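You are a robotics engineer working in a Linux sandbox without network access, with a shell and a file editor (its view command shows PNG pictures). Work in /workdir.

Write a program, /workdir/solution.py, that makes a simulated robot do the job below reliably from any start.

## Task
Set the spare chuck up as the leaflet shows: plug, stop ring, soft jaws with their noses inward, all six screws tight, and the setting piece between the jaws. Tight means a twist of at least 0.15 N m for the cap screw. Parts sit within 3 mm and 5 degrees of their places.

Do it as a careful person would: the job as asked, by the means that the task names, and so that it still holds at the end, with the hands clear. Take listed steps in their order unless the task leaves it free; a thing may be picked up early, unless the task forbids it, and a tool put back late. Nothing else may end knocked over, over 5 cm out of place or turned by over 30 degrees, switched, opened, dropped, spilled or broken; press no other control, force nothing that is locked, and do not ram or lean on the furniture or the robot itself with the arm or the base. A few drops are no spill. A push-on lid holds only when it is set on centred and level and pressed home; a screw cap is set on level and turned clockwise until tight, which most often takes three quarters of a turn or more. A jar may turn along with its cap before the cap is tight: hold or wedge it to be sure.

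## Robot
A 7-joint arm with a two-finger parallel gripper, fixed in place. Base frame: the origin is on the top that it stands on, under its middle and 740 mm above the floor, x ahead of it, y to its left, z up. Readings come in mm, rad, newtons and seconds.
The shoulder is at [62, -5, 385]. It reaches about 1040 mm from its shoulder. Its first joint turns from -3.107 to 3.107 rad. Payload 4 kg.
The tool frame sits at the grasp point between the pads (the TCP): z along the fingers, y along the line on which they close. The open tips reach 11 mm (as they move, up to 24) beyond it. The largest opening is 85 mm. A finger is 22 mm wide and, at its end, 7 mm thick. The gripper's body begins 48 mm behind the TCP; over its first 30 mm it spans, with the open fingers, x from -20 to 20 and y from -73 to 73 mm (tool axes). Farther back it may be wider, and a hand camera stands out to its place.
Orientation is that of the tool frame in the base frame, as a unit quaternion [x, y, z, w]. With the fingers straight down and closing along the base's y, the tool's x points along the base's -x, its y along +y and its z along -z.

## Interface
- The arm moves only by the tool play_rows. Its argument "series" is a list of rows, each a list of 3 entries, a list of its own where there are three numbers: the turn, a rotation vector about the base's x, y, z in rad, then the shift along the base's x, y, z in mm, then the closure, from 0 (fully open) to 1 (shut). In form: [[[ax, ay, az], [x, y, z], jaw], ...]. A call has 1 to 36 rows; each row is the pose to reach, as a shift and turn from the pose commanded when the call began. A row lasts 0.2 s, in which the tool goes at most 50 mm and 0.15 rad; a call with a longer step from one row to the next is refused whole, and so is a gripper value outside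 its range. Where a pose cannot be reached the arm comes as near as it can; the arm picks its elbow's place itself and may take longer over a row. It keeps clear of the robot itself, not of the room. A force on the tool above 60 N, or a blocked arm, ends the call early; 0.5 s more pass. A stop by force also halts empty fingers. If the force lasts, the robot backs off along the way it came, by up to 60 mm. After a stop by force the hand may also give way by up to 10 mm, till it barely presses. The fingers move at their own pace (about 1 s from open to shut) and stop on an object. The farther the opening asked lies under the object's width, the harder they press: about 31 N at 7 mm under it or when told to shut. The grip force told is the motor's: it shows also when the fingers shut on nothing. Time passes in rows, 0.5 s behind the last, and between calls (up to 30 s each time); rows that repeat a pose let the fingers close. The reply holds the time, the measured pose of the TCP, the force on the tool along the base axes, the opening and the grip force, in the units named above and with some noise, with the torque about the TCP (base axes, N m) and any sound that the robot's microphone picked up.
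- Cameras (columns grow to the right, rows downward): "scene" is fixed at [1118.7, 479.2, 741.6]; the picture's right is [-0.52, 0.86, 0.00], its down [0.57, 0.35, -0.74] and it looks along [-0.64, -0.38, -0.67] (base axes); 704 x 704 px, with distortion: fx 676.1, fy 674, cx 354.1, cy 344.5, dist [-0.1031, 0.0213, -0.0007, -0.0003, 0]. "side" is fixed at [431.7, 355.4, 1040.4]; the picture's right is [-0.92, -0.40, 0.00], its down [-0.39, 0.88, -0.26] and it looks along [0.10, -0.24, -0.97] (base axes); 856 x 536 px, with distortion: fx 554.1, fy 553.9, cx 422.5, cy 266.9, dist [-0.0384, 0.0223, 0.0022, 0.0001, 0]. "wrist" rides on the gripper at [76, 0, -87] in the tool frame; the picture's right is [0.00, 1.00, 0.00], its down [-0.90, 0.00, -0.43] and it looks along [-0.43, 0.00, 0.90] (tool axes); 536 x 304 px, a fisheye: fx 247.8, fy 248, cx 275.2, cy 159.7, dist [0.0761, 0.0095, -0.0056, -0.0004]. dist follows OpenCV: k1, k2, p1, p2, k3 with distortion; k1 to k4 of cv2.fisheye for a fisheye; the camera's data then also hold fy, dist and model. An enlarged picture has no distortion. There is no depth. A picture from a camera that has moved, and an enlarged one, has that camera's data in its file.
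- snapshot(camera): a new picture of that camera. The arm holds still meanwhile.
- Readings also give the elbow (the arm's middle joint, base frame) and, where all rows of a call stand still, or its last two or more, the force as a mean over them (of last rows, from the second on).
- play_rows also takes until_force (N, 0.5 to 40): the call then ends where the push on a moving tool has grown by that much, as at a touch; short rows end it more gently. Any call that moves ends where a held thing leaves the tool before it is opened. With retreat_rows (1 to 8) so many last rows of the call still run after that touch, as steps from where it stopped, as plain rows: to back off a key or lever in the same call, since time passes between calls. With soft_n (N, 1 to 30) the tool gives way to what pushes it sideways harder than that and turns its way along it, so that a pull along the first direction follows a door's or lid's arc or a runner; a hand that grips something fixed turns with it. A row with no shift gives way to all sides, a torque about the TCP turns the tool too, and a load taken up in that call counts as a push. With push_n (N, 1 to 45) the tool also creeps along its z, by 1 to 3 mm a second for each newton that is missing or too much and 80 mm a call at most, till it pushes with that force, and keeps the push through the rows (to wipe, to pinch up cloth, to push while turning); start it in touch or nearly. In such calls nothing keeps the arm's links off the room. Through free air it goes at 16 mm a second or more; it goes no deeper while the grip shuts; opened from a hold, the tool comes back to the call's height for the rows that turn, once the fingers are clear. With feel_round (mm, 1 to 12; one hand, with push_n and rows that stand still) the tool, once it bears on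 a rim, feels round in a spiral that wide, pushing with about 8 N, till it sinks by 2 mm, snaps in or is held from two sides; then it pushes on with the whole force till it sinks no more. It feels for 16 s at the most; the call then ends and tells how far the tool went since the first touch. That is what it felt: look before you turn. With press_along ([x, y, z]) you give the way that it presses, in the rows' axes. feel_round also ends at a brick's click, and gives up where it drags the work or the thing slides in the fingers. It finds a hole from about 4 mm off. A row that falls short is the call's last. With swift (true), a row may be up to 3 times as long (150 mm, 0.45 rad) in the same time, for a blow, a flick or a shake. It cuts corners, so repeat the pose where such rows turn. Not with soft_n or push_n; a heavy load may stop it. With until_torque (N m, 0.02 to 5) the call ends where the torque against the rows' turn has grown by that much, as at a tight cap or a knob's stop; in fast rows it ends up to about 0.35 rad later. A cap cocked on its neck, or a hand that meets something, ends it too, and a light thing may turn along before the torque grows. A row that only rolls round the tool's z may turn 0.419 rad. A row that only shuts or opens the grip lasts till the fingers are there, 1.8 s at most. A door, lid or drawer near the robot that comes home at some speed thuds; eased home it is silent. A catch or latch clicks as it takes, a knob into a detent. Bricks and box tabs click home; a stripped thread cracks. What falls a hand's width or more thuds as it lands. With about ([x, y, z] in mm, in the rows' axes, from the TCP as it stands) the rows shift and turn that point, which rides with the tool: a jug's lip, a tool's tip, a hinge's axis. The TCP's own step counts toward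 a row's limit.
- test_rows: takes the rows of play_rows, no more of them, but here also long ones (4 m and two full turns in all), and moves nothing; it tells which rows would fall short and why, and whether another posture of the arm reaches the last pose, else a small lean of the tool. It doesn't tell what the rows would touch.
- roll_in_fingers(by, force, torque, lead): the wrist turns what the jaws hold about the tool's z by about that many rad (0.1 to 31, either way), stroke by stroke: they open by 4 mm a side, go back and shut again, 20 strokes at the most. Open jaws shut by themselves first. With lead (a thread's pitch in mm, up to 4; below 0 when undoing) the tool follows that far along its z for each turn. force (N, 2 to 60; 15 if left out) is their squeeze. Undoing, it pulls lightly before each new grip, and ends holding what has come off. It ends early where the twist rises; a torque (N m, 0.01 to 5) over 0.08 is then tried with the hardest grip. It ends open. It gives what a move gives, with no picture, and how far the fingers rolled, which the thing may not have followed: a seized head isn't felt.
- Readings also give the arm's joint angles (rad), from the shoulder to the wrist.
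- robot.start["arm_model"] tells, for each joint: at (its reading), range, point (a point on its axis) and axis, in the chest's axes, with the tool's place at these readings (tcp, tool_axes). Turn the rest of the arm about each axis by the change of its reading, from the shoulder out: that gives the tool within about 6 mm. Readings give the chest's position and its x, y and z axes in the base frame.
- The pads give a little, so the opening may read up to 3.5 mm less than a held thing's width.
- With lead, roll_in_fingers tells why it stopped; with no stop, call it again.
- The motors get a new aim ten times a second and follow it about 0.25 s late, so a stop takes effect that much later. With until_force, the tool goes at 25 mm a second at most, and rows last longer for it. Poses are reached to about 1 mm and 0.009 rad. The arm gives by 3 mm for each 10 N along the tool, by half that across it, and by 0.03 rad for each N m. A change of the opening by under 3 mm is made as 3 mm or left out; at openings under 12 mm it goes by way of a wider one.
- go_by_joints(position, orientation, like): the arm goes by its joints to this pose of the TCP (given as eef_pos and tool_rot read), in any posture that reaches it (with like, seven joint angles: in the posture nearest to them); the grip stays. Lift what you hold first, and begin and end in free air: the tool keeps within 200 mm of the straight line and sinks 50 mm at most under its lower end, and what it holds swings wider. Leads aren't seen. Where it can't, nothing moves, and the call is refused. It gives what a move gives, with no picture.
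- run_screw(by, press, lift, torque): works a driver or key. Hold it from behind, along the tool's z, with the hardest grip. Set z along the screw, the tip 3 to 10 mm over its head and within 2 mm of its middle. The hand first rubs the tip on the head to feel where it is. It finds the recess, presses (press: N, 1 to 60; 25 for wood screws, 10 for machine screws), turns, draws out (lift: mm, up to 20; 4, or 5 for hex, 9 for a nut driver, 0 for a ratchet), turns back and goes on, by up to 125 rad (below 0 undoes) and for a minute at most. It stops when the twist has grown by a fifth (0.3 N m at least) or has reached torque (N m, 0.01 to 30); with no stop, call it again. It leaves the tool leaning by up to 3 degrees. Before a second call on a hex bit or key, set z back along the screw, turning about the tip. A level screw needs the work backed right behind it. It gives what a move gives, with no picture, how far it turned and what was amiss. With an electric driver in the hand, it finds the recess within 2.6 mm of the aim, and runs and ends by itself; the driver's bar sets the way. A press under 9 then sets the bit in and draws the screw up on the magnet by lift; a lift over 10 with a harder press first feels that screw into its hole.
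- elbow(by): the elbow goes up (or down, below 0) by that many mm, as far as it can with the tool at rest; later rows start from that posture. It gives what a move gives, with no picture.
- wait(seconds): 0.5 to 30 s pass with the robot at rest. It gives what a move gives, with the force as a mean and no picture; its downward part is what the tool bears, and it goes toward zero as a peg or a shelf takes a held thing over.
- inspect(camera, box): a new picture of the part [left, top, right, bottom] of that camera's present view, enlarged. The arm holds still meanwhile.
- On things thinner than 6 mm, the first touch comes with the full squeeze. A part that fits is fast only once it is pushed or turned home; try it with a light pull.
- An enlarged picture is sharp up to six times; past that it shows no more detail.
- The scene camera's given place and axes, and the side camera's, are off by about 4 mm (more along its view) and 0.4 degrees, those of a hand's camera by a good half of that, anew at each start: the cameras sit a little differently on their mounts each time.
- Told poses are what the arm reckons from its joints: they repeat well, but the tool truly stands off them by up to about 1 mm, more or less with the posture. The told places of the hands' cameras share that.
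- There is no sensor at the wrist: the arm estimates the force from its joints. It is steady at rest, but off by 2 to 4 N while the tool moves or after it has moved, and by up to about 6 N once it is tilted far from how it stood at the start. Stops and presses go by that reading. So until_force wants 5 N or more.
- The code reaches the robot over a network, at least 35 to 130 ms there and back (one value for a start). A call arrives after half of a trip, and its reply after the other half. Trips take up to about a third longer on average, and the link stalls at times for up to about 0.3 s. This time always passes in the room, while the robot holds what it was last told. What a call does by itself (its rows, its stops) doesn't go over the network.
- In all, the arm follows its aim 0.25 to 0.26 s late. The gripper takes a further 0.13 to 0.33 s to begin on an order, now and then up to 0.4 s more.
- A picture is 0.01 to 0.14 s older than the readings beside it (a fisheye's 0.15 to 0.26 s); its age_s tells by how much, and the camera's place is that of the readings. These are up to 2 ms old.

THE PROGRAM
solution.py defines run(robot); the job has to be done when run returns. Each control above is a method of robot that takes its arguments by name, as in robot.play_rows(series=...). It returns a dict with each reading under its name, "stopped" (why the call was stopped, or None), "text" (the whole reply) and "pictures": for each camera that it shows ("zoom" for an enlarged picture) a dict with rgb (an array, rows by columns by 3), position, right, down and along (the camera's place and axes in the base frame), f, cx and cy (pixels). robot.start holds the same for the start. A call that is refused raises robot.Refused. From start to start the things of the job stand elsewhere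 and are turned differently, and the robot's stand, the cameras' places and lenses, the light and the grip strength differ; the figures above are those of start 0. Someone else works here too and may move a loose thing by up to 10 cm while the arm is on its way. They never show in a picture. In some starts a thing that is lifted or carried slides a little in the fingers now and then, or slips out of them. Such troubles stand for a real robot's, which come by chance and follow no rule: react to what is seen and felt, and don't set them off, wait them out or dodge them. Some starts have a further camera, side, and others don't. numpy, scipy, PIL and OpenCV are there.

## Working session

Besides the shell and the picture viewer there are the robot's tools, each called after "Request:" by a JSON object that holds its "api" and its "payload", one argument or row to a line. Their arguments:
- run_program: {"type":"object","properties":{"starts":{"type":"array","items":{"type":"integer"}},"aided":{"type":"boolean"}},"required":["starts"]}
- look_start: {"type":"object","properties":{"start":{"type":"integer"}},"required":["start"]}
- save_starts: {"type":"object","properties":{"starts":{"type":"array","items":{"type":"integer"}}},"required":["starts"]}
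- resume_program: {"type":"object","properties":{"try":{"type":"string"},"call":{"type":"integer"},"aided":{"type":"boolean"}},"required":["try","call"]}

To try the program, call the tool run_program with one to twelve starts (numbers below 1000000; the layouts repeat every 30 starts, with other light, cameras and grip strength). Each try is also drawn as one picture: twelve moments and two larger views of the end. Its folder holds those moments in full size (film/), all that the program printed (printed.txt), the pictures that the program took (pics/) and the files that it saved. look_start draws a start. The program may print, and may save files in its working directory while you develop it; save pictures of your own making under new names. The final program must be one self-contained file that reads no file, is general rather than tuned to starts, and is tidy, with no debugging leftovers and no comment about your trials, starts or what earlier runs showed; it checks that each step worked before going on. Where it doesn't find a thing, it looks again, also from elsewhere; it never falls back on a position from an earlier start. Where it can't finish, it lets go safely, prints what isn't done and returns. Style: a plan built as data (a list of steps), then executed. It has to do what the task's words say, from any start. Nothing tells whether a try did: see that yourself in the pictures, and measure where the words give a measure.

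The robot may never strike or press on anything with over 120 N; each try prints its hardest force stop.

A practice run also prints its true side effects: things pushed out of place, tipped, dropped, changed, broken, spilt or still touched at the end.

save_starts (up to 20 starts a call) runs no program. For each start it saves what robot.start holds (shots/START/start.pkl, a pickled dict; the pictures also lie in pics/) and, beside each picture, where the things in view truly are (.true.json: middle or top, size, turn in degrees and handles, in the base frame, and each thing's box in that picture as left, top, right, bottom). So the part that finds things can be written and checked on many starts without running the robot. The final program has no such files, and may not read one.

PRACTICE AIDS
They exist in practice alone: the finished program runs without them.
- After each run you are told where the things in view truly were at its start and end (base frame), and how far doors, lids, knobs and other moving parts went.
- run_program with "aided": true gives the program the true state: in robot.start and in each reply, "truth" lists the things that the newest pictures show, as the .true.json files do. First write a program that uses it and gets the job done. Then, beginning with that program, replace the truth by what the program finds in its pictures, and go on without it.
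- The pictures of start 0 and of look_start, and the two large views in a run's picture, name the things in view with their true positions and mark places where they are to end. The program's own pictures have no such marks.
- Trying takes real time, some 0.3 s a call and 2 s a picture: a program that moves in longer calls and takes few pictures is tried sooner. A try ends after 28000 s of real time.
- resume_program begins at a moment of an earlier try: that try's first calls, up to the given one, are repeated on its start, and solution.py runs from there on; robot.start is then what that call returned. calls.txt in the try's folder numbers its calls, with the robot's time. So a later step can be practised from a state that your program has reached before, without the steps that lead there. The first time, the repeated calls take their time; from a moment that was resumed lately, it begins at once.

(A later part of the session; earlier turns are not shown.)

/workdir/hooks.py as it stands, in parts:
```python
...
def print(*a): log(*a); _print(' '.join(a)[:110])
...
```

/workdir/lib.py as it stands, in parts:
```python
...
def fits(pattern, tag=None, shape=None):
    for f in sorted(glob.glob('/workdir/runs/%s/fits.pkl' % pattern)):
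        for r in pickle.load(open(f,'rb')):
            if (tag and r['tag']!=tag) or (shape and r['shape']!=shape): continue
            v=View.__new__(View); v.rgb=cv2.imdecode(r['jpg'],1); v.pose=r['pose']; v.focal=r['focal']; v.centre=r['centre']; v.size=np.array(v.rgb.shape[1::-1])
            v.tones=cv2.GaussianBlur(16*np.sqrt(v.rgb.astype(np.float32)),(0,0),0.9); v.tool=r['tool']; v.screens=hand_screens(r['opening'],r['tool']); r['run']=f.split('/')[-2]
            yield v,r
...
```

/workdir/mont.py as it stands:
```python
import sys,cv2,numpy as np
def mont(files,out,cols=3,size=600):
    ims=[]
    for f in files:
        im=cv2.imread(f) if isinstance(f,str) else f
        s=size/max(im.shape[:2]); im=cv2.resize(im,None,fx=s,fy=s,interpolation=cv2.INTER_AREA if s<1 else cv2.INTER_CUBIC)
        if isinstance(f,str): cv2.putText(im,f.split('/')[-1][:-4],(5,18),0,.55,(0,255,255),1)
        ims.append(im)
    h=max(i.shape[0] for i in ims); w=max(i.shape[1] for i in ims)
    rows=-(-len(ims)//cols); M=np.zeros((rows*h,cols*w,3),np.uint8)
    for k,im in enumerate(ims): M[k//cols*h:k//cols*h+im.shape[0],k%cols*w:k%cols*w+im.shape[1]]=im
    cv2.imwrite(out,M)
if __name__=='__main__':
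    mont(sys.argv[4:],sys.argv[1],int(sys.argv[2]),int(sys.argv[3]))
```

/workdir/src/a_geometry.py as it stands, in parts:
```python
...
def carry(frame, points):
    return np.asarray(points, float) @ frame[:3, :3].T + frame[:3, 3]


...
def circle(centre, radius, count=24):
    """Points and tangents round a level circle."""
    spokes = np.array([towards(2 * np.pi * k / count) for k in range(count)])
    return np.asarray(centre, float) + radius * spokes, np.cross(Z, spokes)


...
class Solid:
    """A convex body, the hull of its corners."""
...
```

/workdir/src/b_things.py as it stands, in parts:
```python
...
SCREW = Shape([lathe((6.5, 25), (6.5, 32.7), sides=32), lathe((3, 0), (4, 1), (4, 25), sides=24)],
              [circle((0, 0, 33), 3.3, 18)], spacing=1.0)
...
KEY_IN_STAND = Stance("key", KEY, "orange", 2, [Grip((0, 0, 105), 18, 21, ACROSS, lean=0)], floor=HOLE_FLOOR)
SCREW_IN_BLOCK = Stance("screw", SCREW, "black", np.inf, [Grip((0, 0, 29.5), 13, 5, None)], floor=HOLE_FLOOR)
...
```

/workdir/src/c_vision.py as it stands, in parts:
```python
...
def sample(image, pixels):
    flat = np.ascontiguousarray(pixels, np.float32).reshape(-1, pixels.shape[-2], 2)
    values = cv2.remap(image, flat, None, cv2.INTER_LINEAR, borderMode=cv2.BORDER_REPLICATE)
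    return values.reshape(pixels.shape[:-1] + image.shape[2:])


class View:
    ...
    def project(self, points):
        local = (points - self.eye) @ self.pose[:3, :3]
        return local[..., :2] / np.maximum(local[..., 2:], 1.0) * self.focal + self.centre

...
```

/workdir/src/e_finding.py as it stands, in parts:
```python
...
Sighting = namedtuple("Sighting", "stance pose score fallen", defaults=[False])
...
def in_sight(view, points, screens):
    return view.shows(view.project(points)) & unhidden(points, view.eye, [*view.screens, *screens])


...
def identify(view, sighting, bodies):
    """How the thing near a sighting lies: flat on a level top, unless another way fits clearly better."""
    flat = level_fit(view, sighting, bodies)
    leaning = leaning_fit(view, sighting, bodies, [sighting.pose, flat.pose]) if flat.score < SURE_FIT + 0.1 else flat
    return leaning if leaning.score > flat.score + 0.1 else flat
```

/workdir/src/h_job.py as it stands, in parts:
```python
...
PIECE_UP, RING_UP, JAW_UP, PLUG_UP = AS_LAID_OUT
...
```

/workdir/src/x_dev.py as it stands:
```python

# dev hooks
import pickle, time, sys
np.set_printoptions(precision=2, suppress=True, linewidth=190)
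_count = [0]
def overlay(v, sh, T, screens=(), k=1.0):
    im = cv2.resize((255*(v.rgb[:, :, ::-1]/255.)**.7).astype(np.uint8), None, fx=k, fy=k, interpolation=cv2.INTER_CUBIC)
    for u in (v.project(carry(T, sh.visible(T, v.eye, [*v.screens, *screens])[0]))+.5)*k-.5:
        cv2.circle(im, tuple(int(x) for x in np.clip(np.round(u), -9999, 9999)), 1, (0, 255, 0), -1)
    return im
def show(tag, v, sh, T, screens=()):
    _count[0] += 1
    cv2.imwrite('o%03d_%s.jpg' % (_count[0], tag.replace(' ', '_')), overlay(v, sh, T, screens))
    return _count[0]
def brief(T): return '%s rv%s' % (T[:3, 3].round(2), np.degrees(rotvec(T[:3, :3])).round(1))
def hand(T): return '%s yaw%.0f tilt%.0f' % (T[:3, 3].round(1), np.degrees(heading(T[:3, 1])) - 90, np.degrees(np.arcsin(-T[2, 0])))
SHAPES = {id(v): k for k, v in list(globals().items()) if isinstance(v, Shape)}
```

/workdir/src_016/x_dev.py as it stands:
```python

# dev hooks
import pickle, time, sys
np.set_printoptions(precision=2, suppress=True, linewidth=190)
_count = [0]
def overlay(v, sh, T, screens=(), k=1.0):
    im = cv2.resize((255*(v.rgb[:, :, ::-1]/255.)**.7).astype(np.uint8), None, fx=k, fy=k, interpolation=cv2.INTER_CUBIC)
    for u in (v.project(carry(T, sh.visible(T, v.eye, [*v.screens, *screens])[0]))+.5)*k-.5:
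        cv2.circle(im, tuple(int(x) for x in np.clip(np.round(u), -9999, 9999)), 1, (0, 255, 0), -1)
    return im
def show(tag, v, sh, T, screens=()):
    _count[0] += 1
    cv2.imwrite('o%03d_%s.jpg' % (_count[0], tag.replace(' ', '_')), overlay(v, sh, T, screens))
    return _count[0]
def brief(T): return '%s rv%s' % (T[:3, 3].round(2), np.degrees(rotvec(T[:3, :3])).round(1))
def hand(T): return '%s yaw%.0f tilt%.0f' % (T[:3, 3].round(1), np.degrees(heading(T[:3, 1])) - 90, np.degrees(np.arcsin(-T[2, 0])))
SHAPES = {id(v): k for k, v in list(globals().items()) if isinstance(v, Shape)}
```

View /workdir/tmp/m.png

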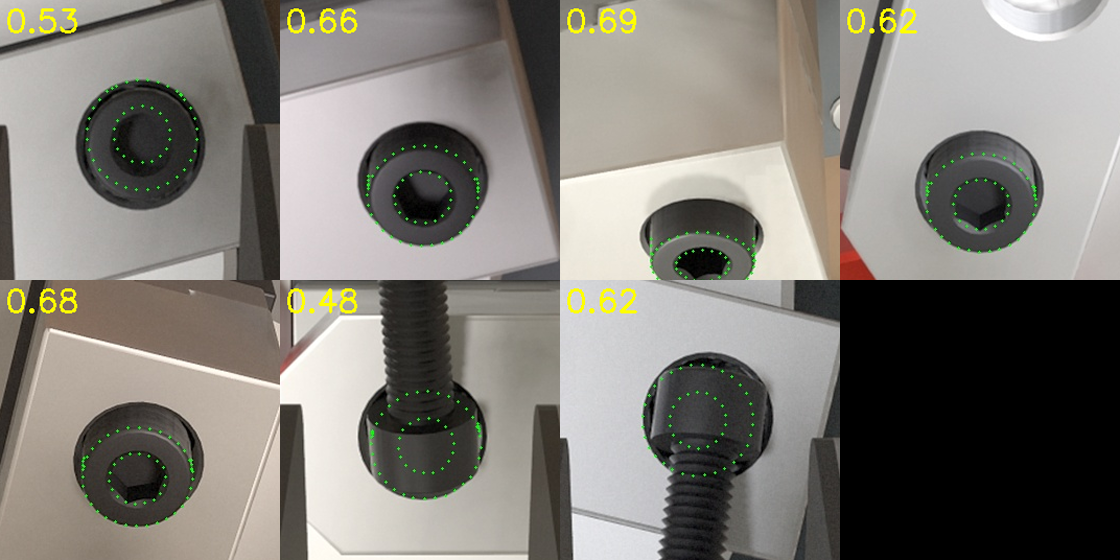

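```bash
cd /workdir && cat > tmp/c5.py <<'EOF'
exec(open('/workdir/lib.py').read())
st={'SCREW':SCREW_IN_BLOCK,'PLUG':PLUG_UP,'RING':RING_UP,'KEY':KEY_IN_STAND}
for pat in ('018*','019*','020*','021*'):
  for v,r in fits(pat,'confirm'):
    if r['fit'][1]<.73 and r['shape'] in st:
        bodies=[Solid(b) for b in r['bodies']]
        o=identify(v,Sighting(st[r['shape']],r['guess'],1),bodies)
        print('%s %s %.2f->%.2f/%d'%(r['run'][1:3]+r['run'][9:],r['shape'][0],r['fit'][1],o.score,o.stance.quarters),end='; ')
EOF
timeout 550 python3 tmp/c5.py
```

```text
1812 P 0.63->0.54/2; 1812 R 0.72->0.37/0; 1812 K 0.72->0.60/1; 182 S 0.70->0.37/1; 182 S 0.70->0.34/1; 183 P 0.65->0.40/2; 188 P 0.64->0.56/2; 188 S 0.53->0.42/1; 189 P 0.64->0.45/2; 190 P 0.63->0.51/2; 190 S 0.66->0.34/1; 191 P 0.65->0.49/2; 1910 S 0.72->0.41/1; 192 P 0.61->0.49/2; 192 S 0.71->0.39/1; 192 S 0.69->0.45/1; 1929 P 0.64->0.47/2; 193 P 0.65->0.43/2; 193 S 0.62->0.44/1; 194 S 0.71->0.33/1; 2017 P 0.68->0.44/2; 2017 S 0.72->0.42/1; 2017 S 0.68->0.39/1; 2017 S 0.70->0.37/1; 2017 S 0.71->0.37/1; 202 S 0.48->0.69/0; 2020 P 0.69->0.39/2; 2024 P 0.70->0.39/2; 203 P 0.70->0.34/2; 203 S 0.71->0.41/1; 208 P 0.73->0.36/2; 212 S 0.71->0.35/1; 2120 S 0.72->0.31/1; 2120 S 0.62->0.53/1; 2148 P 0.72->0.34/1; 218 P 0.63->0.58/2; 218 S 0.73->0.47/1; 
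```

```bash
cd /workdir && cat > tmp/c5.py <<'EOF'
exec(open('/workdir/lib.py').read())
out=[]
for pat in ('018*','019*','020*','021*'):
  for v,r in fits(pat,'confirm','SCREW'):
    ring=carry(r['guess'],circle((0,0,30),11,36)[0]); ok=in_sight(v,ring,SCREW.bodies(r['guess'])+[Solid(b) for b in r['bodies']])
    t=sample(v.tones,v.project(ring[ok])).mean(axis=1) if ok.any() else np.ones(1)
    out.append((round(float((t<0.65*np.median(t)).sum())),round(float(np.sort(t)[min(1,len(t)-1)]/np.median(t)),2),int(ok.sum()),r['run'][1:3]+r['run'][9:],round(float(r['fit'][1]),2)))
print(sorted(out,key=lambda o:o[1])[:14])
EOF
timeout 550 python3 tmp/c5.py
```

```text
[(5, 0.28, 36, '2120', 0.62), (5, 0.34, 36, '202', 0.48), (3, 0.6, 36, '192', 0.69), (3, 0.6, 36, '201', 0.76), (0, 0.69, 36, '190', 0.75), (0, 0.7, 36, '2148', 0.82), (0, 0.71, 36, '1910', 0.85), (0, 0.74, 36, '188', 0.73), (0, 0.74, 36, '190', 0.81), (0, 0.74, 36, '190', 0.78), (0, 0.74, 36, '1910', 0.88), (0, 0.74, 36, '192', 0.77), (0, 0.74, 36, '212', 0.75), (0, 0.75, 36, '1812', 0.88)]
```

```bash
cd /workdir && ls && wc -l src/* && cat build.sh
```

```text
__pycache__
base0.py
build.sh
dev.py
ep.py
exp1.py
exp2.py
exp3.py
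exp4.py
exp5.py
extra1.py
hooks.py
keylog.py
lib.py
m1.py
m2.py
m3.py
m4.py
m5.py
mont.py
pics
runs
shots
solution.py
src
src_016
start0
sub.py
t1.py
t2.py
t3.py
tmp
  236 src/a_geometry.py
  126 src/b_things.py
  155 src/c_vision.py
  237 src/d_arm.py
  233 src/e_finding.py
  246 src/f_planning.py
  371 src/g_handling.py
  284 src/h_job.py
   17 src/x_dev.py
 1905 total
#!/bin/bash
# usage: build.sh dev ["SKIP=(...)"] | final
cd /workdir
case $1 in
 dev) (cat src/[a-w]_*.py src/x_dev.py; echo "$2"; cat hooks.py $3) > solution.py;;
 final) cat src/[a-w]_*.py > solution.py;;
esac
python3 -m py_compile solution.py && wc -l solution.py
```

```bash
cd /workdir && cat src/a_geometry* src/b_things*
```

```text
"""Sets up the spare chuck: plug, stop ring, soft jaws, six tight screws and the setting piece.

Lengths are in mm and angles in rad. A pose is a 4 x 4 matrix, in the base frame unless it says otherwise.
"""
import contextlib
import functools
import itertools
from collections import namedtuple

import cv2
import numpy as np
from scipy.optimize import least_squares
from scipy.spatial import ConvexHull
from scipy.spatial.transform import Rotation

X, Y, Z = np.eye(3)
DEG = np.pi / 180


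class Trouble(Exception):
    """A step did not work."""


class Slip(Trouble):
    """The fingers lost what they held."""


# ---------------------------------------------------------------- geometry

def rot(vector):
    return Rotation.from_rotvec(vector).as_matrix()


def rotvec(matrix):
    return Rotation.from_matrix(matrix).as_rotvec()


def pose(place=(0, 0, 0), axes=np.eye(3)):
    result = np.eye(4)
    result[:3, :3], result[:3, 3] = axes, place
    return result


def level(x, y, z, yaw=0.0):
    return pose((x, y, z), rot(yaw * Z))


def inverse(frame):
    return pose(-frame[:3, :3].T @ frame[:3, 3], frame[:3, :3].T)


def carry(frame, points):
    return np.asarray(points, float) @ frame[:3, :3].T + frame[:3, 3]


def shifted(frame, shift):
    return pose(frame[:3, 3] + shift, frame[:3, :3])


def turned(frame, vector, pivot):
    """The frame turned by a rotation vector about a point."""
    turn = rot(vector)
    return pose(pivot + turn @ (frame[:3, 3] - pivot), turn @ frame[:3, :3])


def between(start, end, share):
    """The pose that lies this share of the way from one pose to another."""
    turn = rotvec(end[:3, :3] @ start[:3, :3].T)
    return pose(start[:3, 3] + share * (end[:3, 3] - start[:3, 3]), rot(share * turn) @ start[:3, :3])


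def gap(start, end):
    """The distance and the angle between two poses."""
    return np.linalg.norm(end[:3, 3] - start[:3, 3]), np.linalg.norm(rotvec(end[:3, :3] @ start[:3, :3].T))


def unit(vector):
    return vector / np.maximum(np.linalg.norm(vector, axis=-1, keepdims=True), 1e-12)


def wrap(angle):
    return (angle + np.pi) % (2 * np.pi) - np.pi


def heading(vector):
    return np.arctan2(vector[1], vector[0])


def towards(angle):
    return np.array([np.cos(angle), np.sin(angle), 0.0])


def swing(start, end):
    """The shortest rotation vector that takes one direction to another."""
    axis = np.cross(start, end)
    return unit(axis) * np.arctan2(np.linalg.norm(axis), np.dot(start, end))


def angle_between(a, b):
    return np.arctan2(np.linalg.norm(np.cross(a, b)), np.dot(a, b))


def apart(a, b):
    """The level distance between two poses."""
    return np.linalg.norm(a[:2, 3] - b[:2, 3])


def box(low, high):
    return np.array(list(itertools.product(*zip(low, high))), float)


def prism(outline, *heights):
    return np.array([(x, y, z) for x, y in outline for z in heights], float)


def lathe(*profile, sides=40):
    """The corners of a turned body with this profile of (radius, height)."""
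    return np.array([r * towards(2 * np.pi * k / sides) + z * Z for r, z in profile for k in range(sides)])


def circle(centre, radius, count=24):
    """Points and tangents round a level circle."""
    spokes = np.array([towards(2 * np.pi * k / count) for k in range(count)])
    return np.asarray(centre, float) + radius * spokes, np.cross(Z, spokes)


def line(start, end, spacing=2.0):
    """Points and tangents along a straight edge."""
    start, end = np.asarray(start, float), np.asarray(end, float)
    count = max(1, int(np.linalg.norm(end - start) / spacing))
    shares = (np.arange(count)[:, None] + 0.5) / count
    return start + shares * (end - start), np.tile(unit(end - start), (count, 1))


class Solid:
    """A convex body, the hull of its corners."""

    def __init__(self, corners, planes=None):
        self.corners = np.asarray(corners, float)
        self.planes = np.unique(ConvexHull(self.corners).equations.round(4), axis=0) if planes is None else planes
        self.low, self.high = self.corners.min(axis=0), self.corners.max(axis=0)

    def at(self, frame):
        return Solid(carry(frame, self.corners), self.planes @ inverse(frame))

    def clearance(self, points):
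        """A lower bound for each point's distance from the body, below zero inside it."""
        return (points @ self.planes[:, :3].T + self.planes[:, 3]).max(axis=-1)

    def height(self, points):
        """How high the body reaches over each point; 0 where it does not stand."""
        roof = self.planes[self.planes[:, 2] > 0.01]
        top = (-(points[:, :2] @ roof[:, :2].T + roof[:, 3]) / roof[:, 2]).min(axis=1)
        return np.where(self.clearance(np.c_[points[:, :2], top]) < 0.05, top, 0)

    def hides(self, points, eye):
        """Which of the points lie behind the body, as seen from the eye."""
        heights = points @ self.planes[:, :3].T + self.planes[:, 3] + 0.15
        slopes = (eye - points) @ self.planes[:, :3].T
        crossing = -heights / np.where(np.abs(slopes) < 1e-9, 1e-9, slopes)
        enters = np.where(slopes < 0, crossing, 0).max(axis=1)
        leaves = np.where(slopes >= 0, crossing, 1).min(axis=1)
        return np.maximum(enters, 0) < leaves

    def edges(self, spacing):
        """Points along the edges, their tangents and the normals of the two faces that meet there."""
        hull, found = ConvexHull(self.corners), []
        for face, neighbours in enumerate(hull.neighbors):
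            for corner, other in enumerate(neighbours):
                normals = hull.equations[[face, other], :3]
                if face < other and normals[0] @ normals[1] < 0.9999:
                    points, tangents = line(*hull.points[np.delete(hull.simplices[face], corner)], spacing)
                    found.append(np.hstack([points, tangents, np.tile(normals.ravel(), (len(points), 1))]))
        return np.vstack(found)


def unhidden(points, eye, screens):
    """Which of the points can be seen from the eye past all the screens."""
    free = np.ones(len(points), bool)
    low, high = points.min(axis=0, initial=np.inf).clip(max=eye), points.max(axis=0, initial=-np.inf).clip(min=eye)
    for screen in screens:
        if (screen.low < high).all() and (screen.high > low).all():
            free[free] = ~screen.hides(points[free], eye)
    return free


def clearance(points, bodies, enough=20.0):
    """The least distance of the points from the bodies, up to what is enough."""
    low, high = points.min(axis=0) - enough, points.max(axis=0) + enough
    for body in bodies:
        if (body.low < high).all() and (body.high > low).all():
            near = points[((points > body.low - enough) & (points < body.high + enough)).all(axis=1)]
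            enough = body.clearance(near).min(initial=enough)
    return enough


def terrain(points, bodies):
    """The height of the highest body over each point."""
    flat = points.reshape(-1, 3)
    heights = np.zeros(len(flat))
    for body in bodies:
        over = ((flat[:, :2] > body.low[:2]) & (flat[:, :2] < body.high[:2])).all(axis=1)
        heights[over] = np.maximum(heights[over], body.height(flat[over]))
    return heights.reshape(points.shape[:-1])


class Shape:
    """What a thing looks like: convex bodies, and marks such as the rims of holes on faces that look up or down."""

    def __init__(self, bodies, marks=(), under=(), spacing=2.0, creases=True, outlined=None):
        self.solids = [Solid(body) for body in bodies]
        rows = [solid.edges(spacing) for solid in self.solids[:outlined]]
        plain = sum(len(row) for row in rows)
        for normal, group in ((Z, marks), (-Z, under)):
            rows += [np.hstack([p, t, np.tile(normal, (len(p), 2))]) for p, t in group]
        self.points, self.tangents, self.first, self.second = np.hsplit(np.vstack(rows), 4)
        self.drawn = creases & ((self.first * self.second).sum(axis=1) < 0.8)
        self.drawn[plain:] = True
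        self.corners = np.vstack([solid.corners for solid in self.solids])
        self.middle = (self.corners.min(axis=0) + self.corners.max(axis=0)) / 2
        self.radius = np.linalg.norm(self.corners - self.middle, axis=1).max()
        self.round = np.ptp((self.corners @ circle((0, 0, 0), 1)[0].T).max(axis=0)) < 0.5

    def bodies(self, place):
        return [solid.at(place) for solid in self.solids]

    def visible(self, place, eye, screens=()):
        """The edge points and tangents that show from the eye; screens are bodies that may be in the way."""
        own_eye = carry(inverse(place), eye)
        sight = own_eye - self.points
        first, second = (self.first * sight).sum(axis=1) > 0, (self.second * sight).sum(axis=1) > 0
        shown = (first != second) | (self.drawn & first)
        points, tangents = self.points[shown], self.tangents[shown]
        free = unhidden(carry(place, points), eye, [*self.bodies(place), *screens])
        return points[free], tangents[free]


# ---------------------------------------------------------------- the things of the job

FACE, MASTER_TOP, JAW_TOP = 70.0, 79.0, 107.0      # heights on the chuck
JAW_RADIUS = 58.0                                  # from the chuck's axis to the middle of a seated jaw
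JAW_HOLES = (-12.0, 16.0)                          # along a jaw, whose nose points to -x
THIRDS = [2 * np.pi * k / 3 for k in range(3)]
BLOCK_HOLES = [(x, y) for x in (-32, 0, 32) for y in (-18, 18)]
HOLE_FLOOR = 6.0                                   # of the holes in the screw block and in the key's stand


def thrice(marks):
    return [(points @ rot(third * Z).T, tangents @ rot(third * Z).T) for third in THIRDS for points, tangents in marks]


def arc(radius, height, start, end):
    points, tangents = circle((0, 0, height), radius, 90)
    kept = slice(round(start / 4), round(end / 4))
    return points[kept], tangents[kept]


def rounded_box(low, high, radius):
    bulges = [unit(np.array(way, float)) for way in itertools.product((0, 1), repeat=3) if any(way)]
    return np.vstack([box(np.add(low, radius * (1 - bulge)), np.subtract(high, radius * (1 - bulge))) for bulge in bulges])


CHUCK_BODIES = [lathe((85, 10), (85, FACE - 2), (83, FACE))] + [
    box((JAW_RADIUS - 30, -15, FACE), (JAW_RADIUS + 30, 15, MASTER_TOP)) @ rot(third * Z).T for third in THIRDS]
CHUCK_MARKS = ([circle((JAW_RADIUS + x, 0, MASTER_TOP), 4.0, 20) for x in JAW_HOLES]
               + [line((JAW_RADIUS + a, y, MASTER_TOP), (JAW_RADIUS + b, y, MASTER_TOP), 3)
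                  for y in (-15, 15) for a, b in ((-28, -3), (8, 29))]
               + [line((JAW_RADIUS + 30, 5 * y, MASTER_TOP), (JAW_RADIUS + 30, 15 * y, MASTER_TOP), 3) for y in (-1, 1)]
               + [circle((-66.1, 0, FACE + 0.5), 3.85, 16), arc(83, FACE, 20, 100)])
CHUCK = Shape(CHUCK_BODIES, thrice(CHUCK_MARKS + [arc(24, FACE, 0, 120)]), outlined=0)
PLATE = Shape([box((-100, -100, 0), (100, 100, 10)), CHUCK_BODIES[0]], spacing=5)
BLOCK = Shape([box((-57.8, -31.8, 0), (57.8, 31.8, 20))], spacing=3)
KEY_STAND = Shape([box((-28.2, -22.2, 0), (28.2, 22.2, 40))], [circle((0, 0, 40), 4.6, 20)])
PLUG = Shape([lathe((22.5, 0), (23, 0.5), (23, 15.5), (22.5, 16)), lathe((8, 16), (8, 29), (7, 30), sides=24)])
RING = Shape([lathe((24, 0), (25, 1), (25, 15), (24, 16))], [circle((0, 0, 16), 9.3)], [circle((0, 0, 0), 9.3)])
JAW = Shape([prism([(x, side * y) for x, y in ((29.85, 14.85), (-21.9, 14.85), (-29.85, 6.9)) for side in (1, -1)], 0.15, 27.85)],
            [circle((x, 0, 28), 7.8) for x in JAW_HOLES], [circle((x, 0, 0), 4.5, 16) for x in JAW_HOLES])
SCREW = Shape([lathe((6.5, 25), (6.5, 32.7), sides=32), lathe((3, 0), (4, 1), (4, 25), sides=24)],
              [circle((0, 0, 33), 3.3, 18)], spacing=1.0)
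PIECE = Shape([lathe((26.25, 0), (27.75, 1.5), (27.75, 38.5), (26.25, 40))])
KEY = Shape([rounded_box((-37.8, -8.85, 94), (37.8, 8.85, 116), 4.3), lathe((3.46, 0), (3.46, 94), sides=6)], creases=False)

# Behind the leaflet stands a wall; it is given in the bench's frame, whose y points from the chuck to the front edge.
WALL = Solid(box((-900, -700, 0), (900, -400, 1200)))
FRONT_MARGIN = 170.0                               # nothing is carried nearer to the front edge than this y

# The leaflet is a leaning board; its origin lies in the middle of its lower edge.
LEAFLET = Solid([(x, y, z) for x in (-215, 215) for y, z in ((-4, 0), (130, 268), (195, 0))])
LEAFLET_SPOTS = [(colour, np.array([(x, z / 2, z) for x, z in spots])) for colour, spots in (
    ("brass", [(-50, 66), (-60, 64), (-40, 64), (152, 57), (-15, 112), (51, 81)]),
    ("red", [(50, 184), (36, 184), (64, 184), (85, 231)]),
    ("steel", [(x, z) for x in range(-200, 201, 40) for z in (5, 120)]))] + [
    ("bench", np.array([(x, -10, 0) for x in range(-200, 201, 20)]))]

# The pads close on `point` of a thing across `width`, with their lowest corner `depth` below that point.
# `ways` are the headings of the closing line on the thing as it rests, or None where any will do.
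# `lean` is how far the fingers may lean from the vertical, in degrees.
Grip = namedtuple("Grip", "point width depth ways lean", defaults=[54])
ACROSS, ALONG = (np.pi / 2, -np.pi / 2), (0, np.pi)


class Stance:
    """One way in which a thing rests.

    `turns` counts the turns about the vertical that leave its look as it was; `tipped` is its turn from upright, in degrees.
    It is looked for on tops up to the height `ceiling`.
    """

    def __init__(self, name, shape, colour, turns, grips=(), tipped=(0, 0, 0), floor=0.0, ceiling=115):
        self.name, self.shape, self.colour, self.turns, self.grips = name, shape, colour, turns, grips
        self.quarters, self.ceiling = round(np.linalg.norm(tipped) / 90), ceiling
        axes = rot(np.multiply(tipped, DEG))
        corners = shape.corners @ axes.T
        low, high = corners.min(axis=0), corners.max(axis=0)
        self.rest = pose((*-(low + high)[:2] / 2, floor - low[2]), axes)
        self.half = (high - low)[:2] / 2
        self.anchor = np.array(grips[0].point if grips else shape.middle, float)
        self.top = self.seen_from_above()
        spokes = circle((0, 0, 0), 1)[0]
        reach = (carry(self.rest, shape.corners) @ spokes.T).max(axis=0)[:, None]
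        self.rim = spokes * (1.2 * reach + 3) + self.top[:, 2].mean() * Z
        self.ground = spokes * (reach + 25)

    def seen_from_above(self):
        """Points spread over the upper surface."""
        points = np.array([(x, y, 0) for x in np.linspace(-0.8, 0.8, 7) for y in np.linspace(-0.75, 0.75, 5)]) * (*self.half, 0)
        heights = terrain(points, self.shape.bodies(self.rest))
        return (points + heights[:, None] * Z)[heights > 0]


CHUCK_BODY = Stance("chuck", Shape(CHUCK_BODIES[:1], spacing=5), "steel", np.inf, floor=10)
WHOLE_CHUCK = Stance("chuck", CHUCK, "steel", 3, floor=10)
BASE_PLATE = Stance("base plate", PLATE, "black", 4)
SCREW_BLOCK = Stance("screw block", BLOCK, "blue", 2)
STAND = Stance("key stand", KEY_STAND, "blue", 2)
KEY_IN_STAND = Stance("key", KEY, "orange", 2, [Grip((0, 0, 105), 18, 21, ACROSS, lean=0)], floor=HOLE_FLOOR)
SCREW_IN_BLOCK = Stance("screw", SCREW, "black", np.inf, [Grip((0, 0, 29.5), 13, 5, None)], floor=HOLE_FLOOR)
AS_LAID_OUT = [
    Stance("setting piece", PIECE, "brass", np.inf, [Grip((0, 0, 32), 55, 9, None)]),
    Stance("stop ring", RING, "red", np.inf, [Grip((0, 0, 11), 50, 6, None)]),
    Stance("soft jaw", JAW, "steel", 1, [Grip((1, 0, 18), 30, 12, ACROSS), Grip((0, 0, 20), 60, 9, ALONG)]),
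    Stance("plug", PLUG, "black", np.inf, [Grip((0, 0, 24), 16, 6.5, None), Grip((0, 0, 11), 46, 6, None)]),
]
TOPPLED = [
    Stance("setting piece", PIECE, "brass", 2, [Grip((0, 0, 22), 55, 14, ACROSS), Grip((0, 0, 20), 40, 10, ALONG)], (0, 90, 0)),
    Stance("stop ring", RING, "red", 2, [Grip((0, 0, 10), 50, 12, ACROSS), Grip((-16, 0, 8), 16, 7, ALONG)], (0, 90, 0)),
    *[Stance("soft jaw", JAW, "steel", 1, [Grip((0, 0, 18), 60, 10, ALONG), Grip((1, 0, 14), 28, 10, ACROSS)], (side, 0, 0)) for side in (90, -90)],
    Stance("soft jaw", JAW, "steel", 1, [Grip((0, 0, 18), 30, 12, ACROSS)], (0, 90, 0)),
    Stance("soft jaw", JAW, "steel", 1, [Grip((0, 0, 12), 60, 10, ALONG), Grip((1, 0, 12), 30, 10, ACROSS)], (180, 0, 0)),
    Stance("plug", PLUG, "black", 1, [Grip((0, 0, 10), 46, 12, ACROSS)], (0, 90, 0)),
    *[Stance("plug", PLUG, "black", 1, [Grip((0, 0, 8), 46, 10, ACROSS)], (0, angle, 0)) for angle in (137, 180)],
    Stance("screw", SCREW, "black", 1, [Grip((0, 0, 29), 13, 5, ACROSS), Grip((0, 0, 16.5), 33, 3, ALONG, lean=30),
                                        Grip((0, 0, 23), 13, 4.4, ACROSS, lean=6), Grip((0, 0, 35), 13, 5.6, ACROSS, lean=6)], (0, 84, 0)),
    Stance("key", KEY, "orange", 1, [Grip((0, 0, 105), 76, 7, ALONG), Grip((0, 0, 75), 6.5, 5, ALONG, lean=18)], (87, 0, 0)),
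    Stance("screw", SCREW, "black", np.inf, [Grip((0, 0, 29.5), 13, 5, None)], ceiling=25),
    Stance("screw", SCREW, "black", np.inf, [Grip((0, 0, 7), 8, 7, None)], (180, 0, 0), ceiling=25),
]


def stances_of(name):
    """The ways in which a thing may rest on a level top."""
    return [stance for stance in AS_LAID_OUT + TOPPLED if stance.name == name]
```

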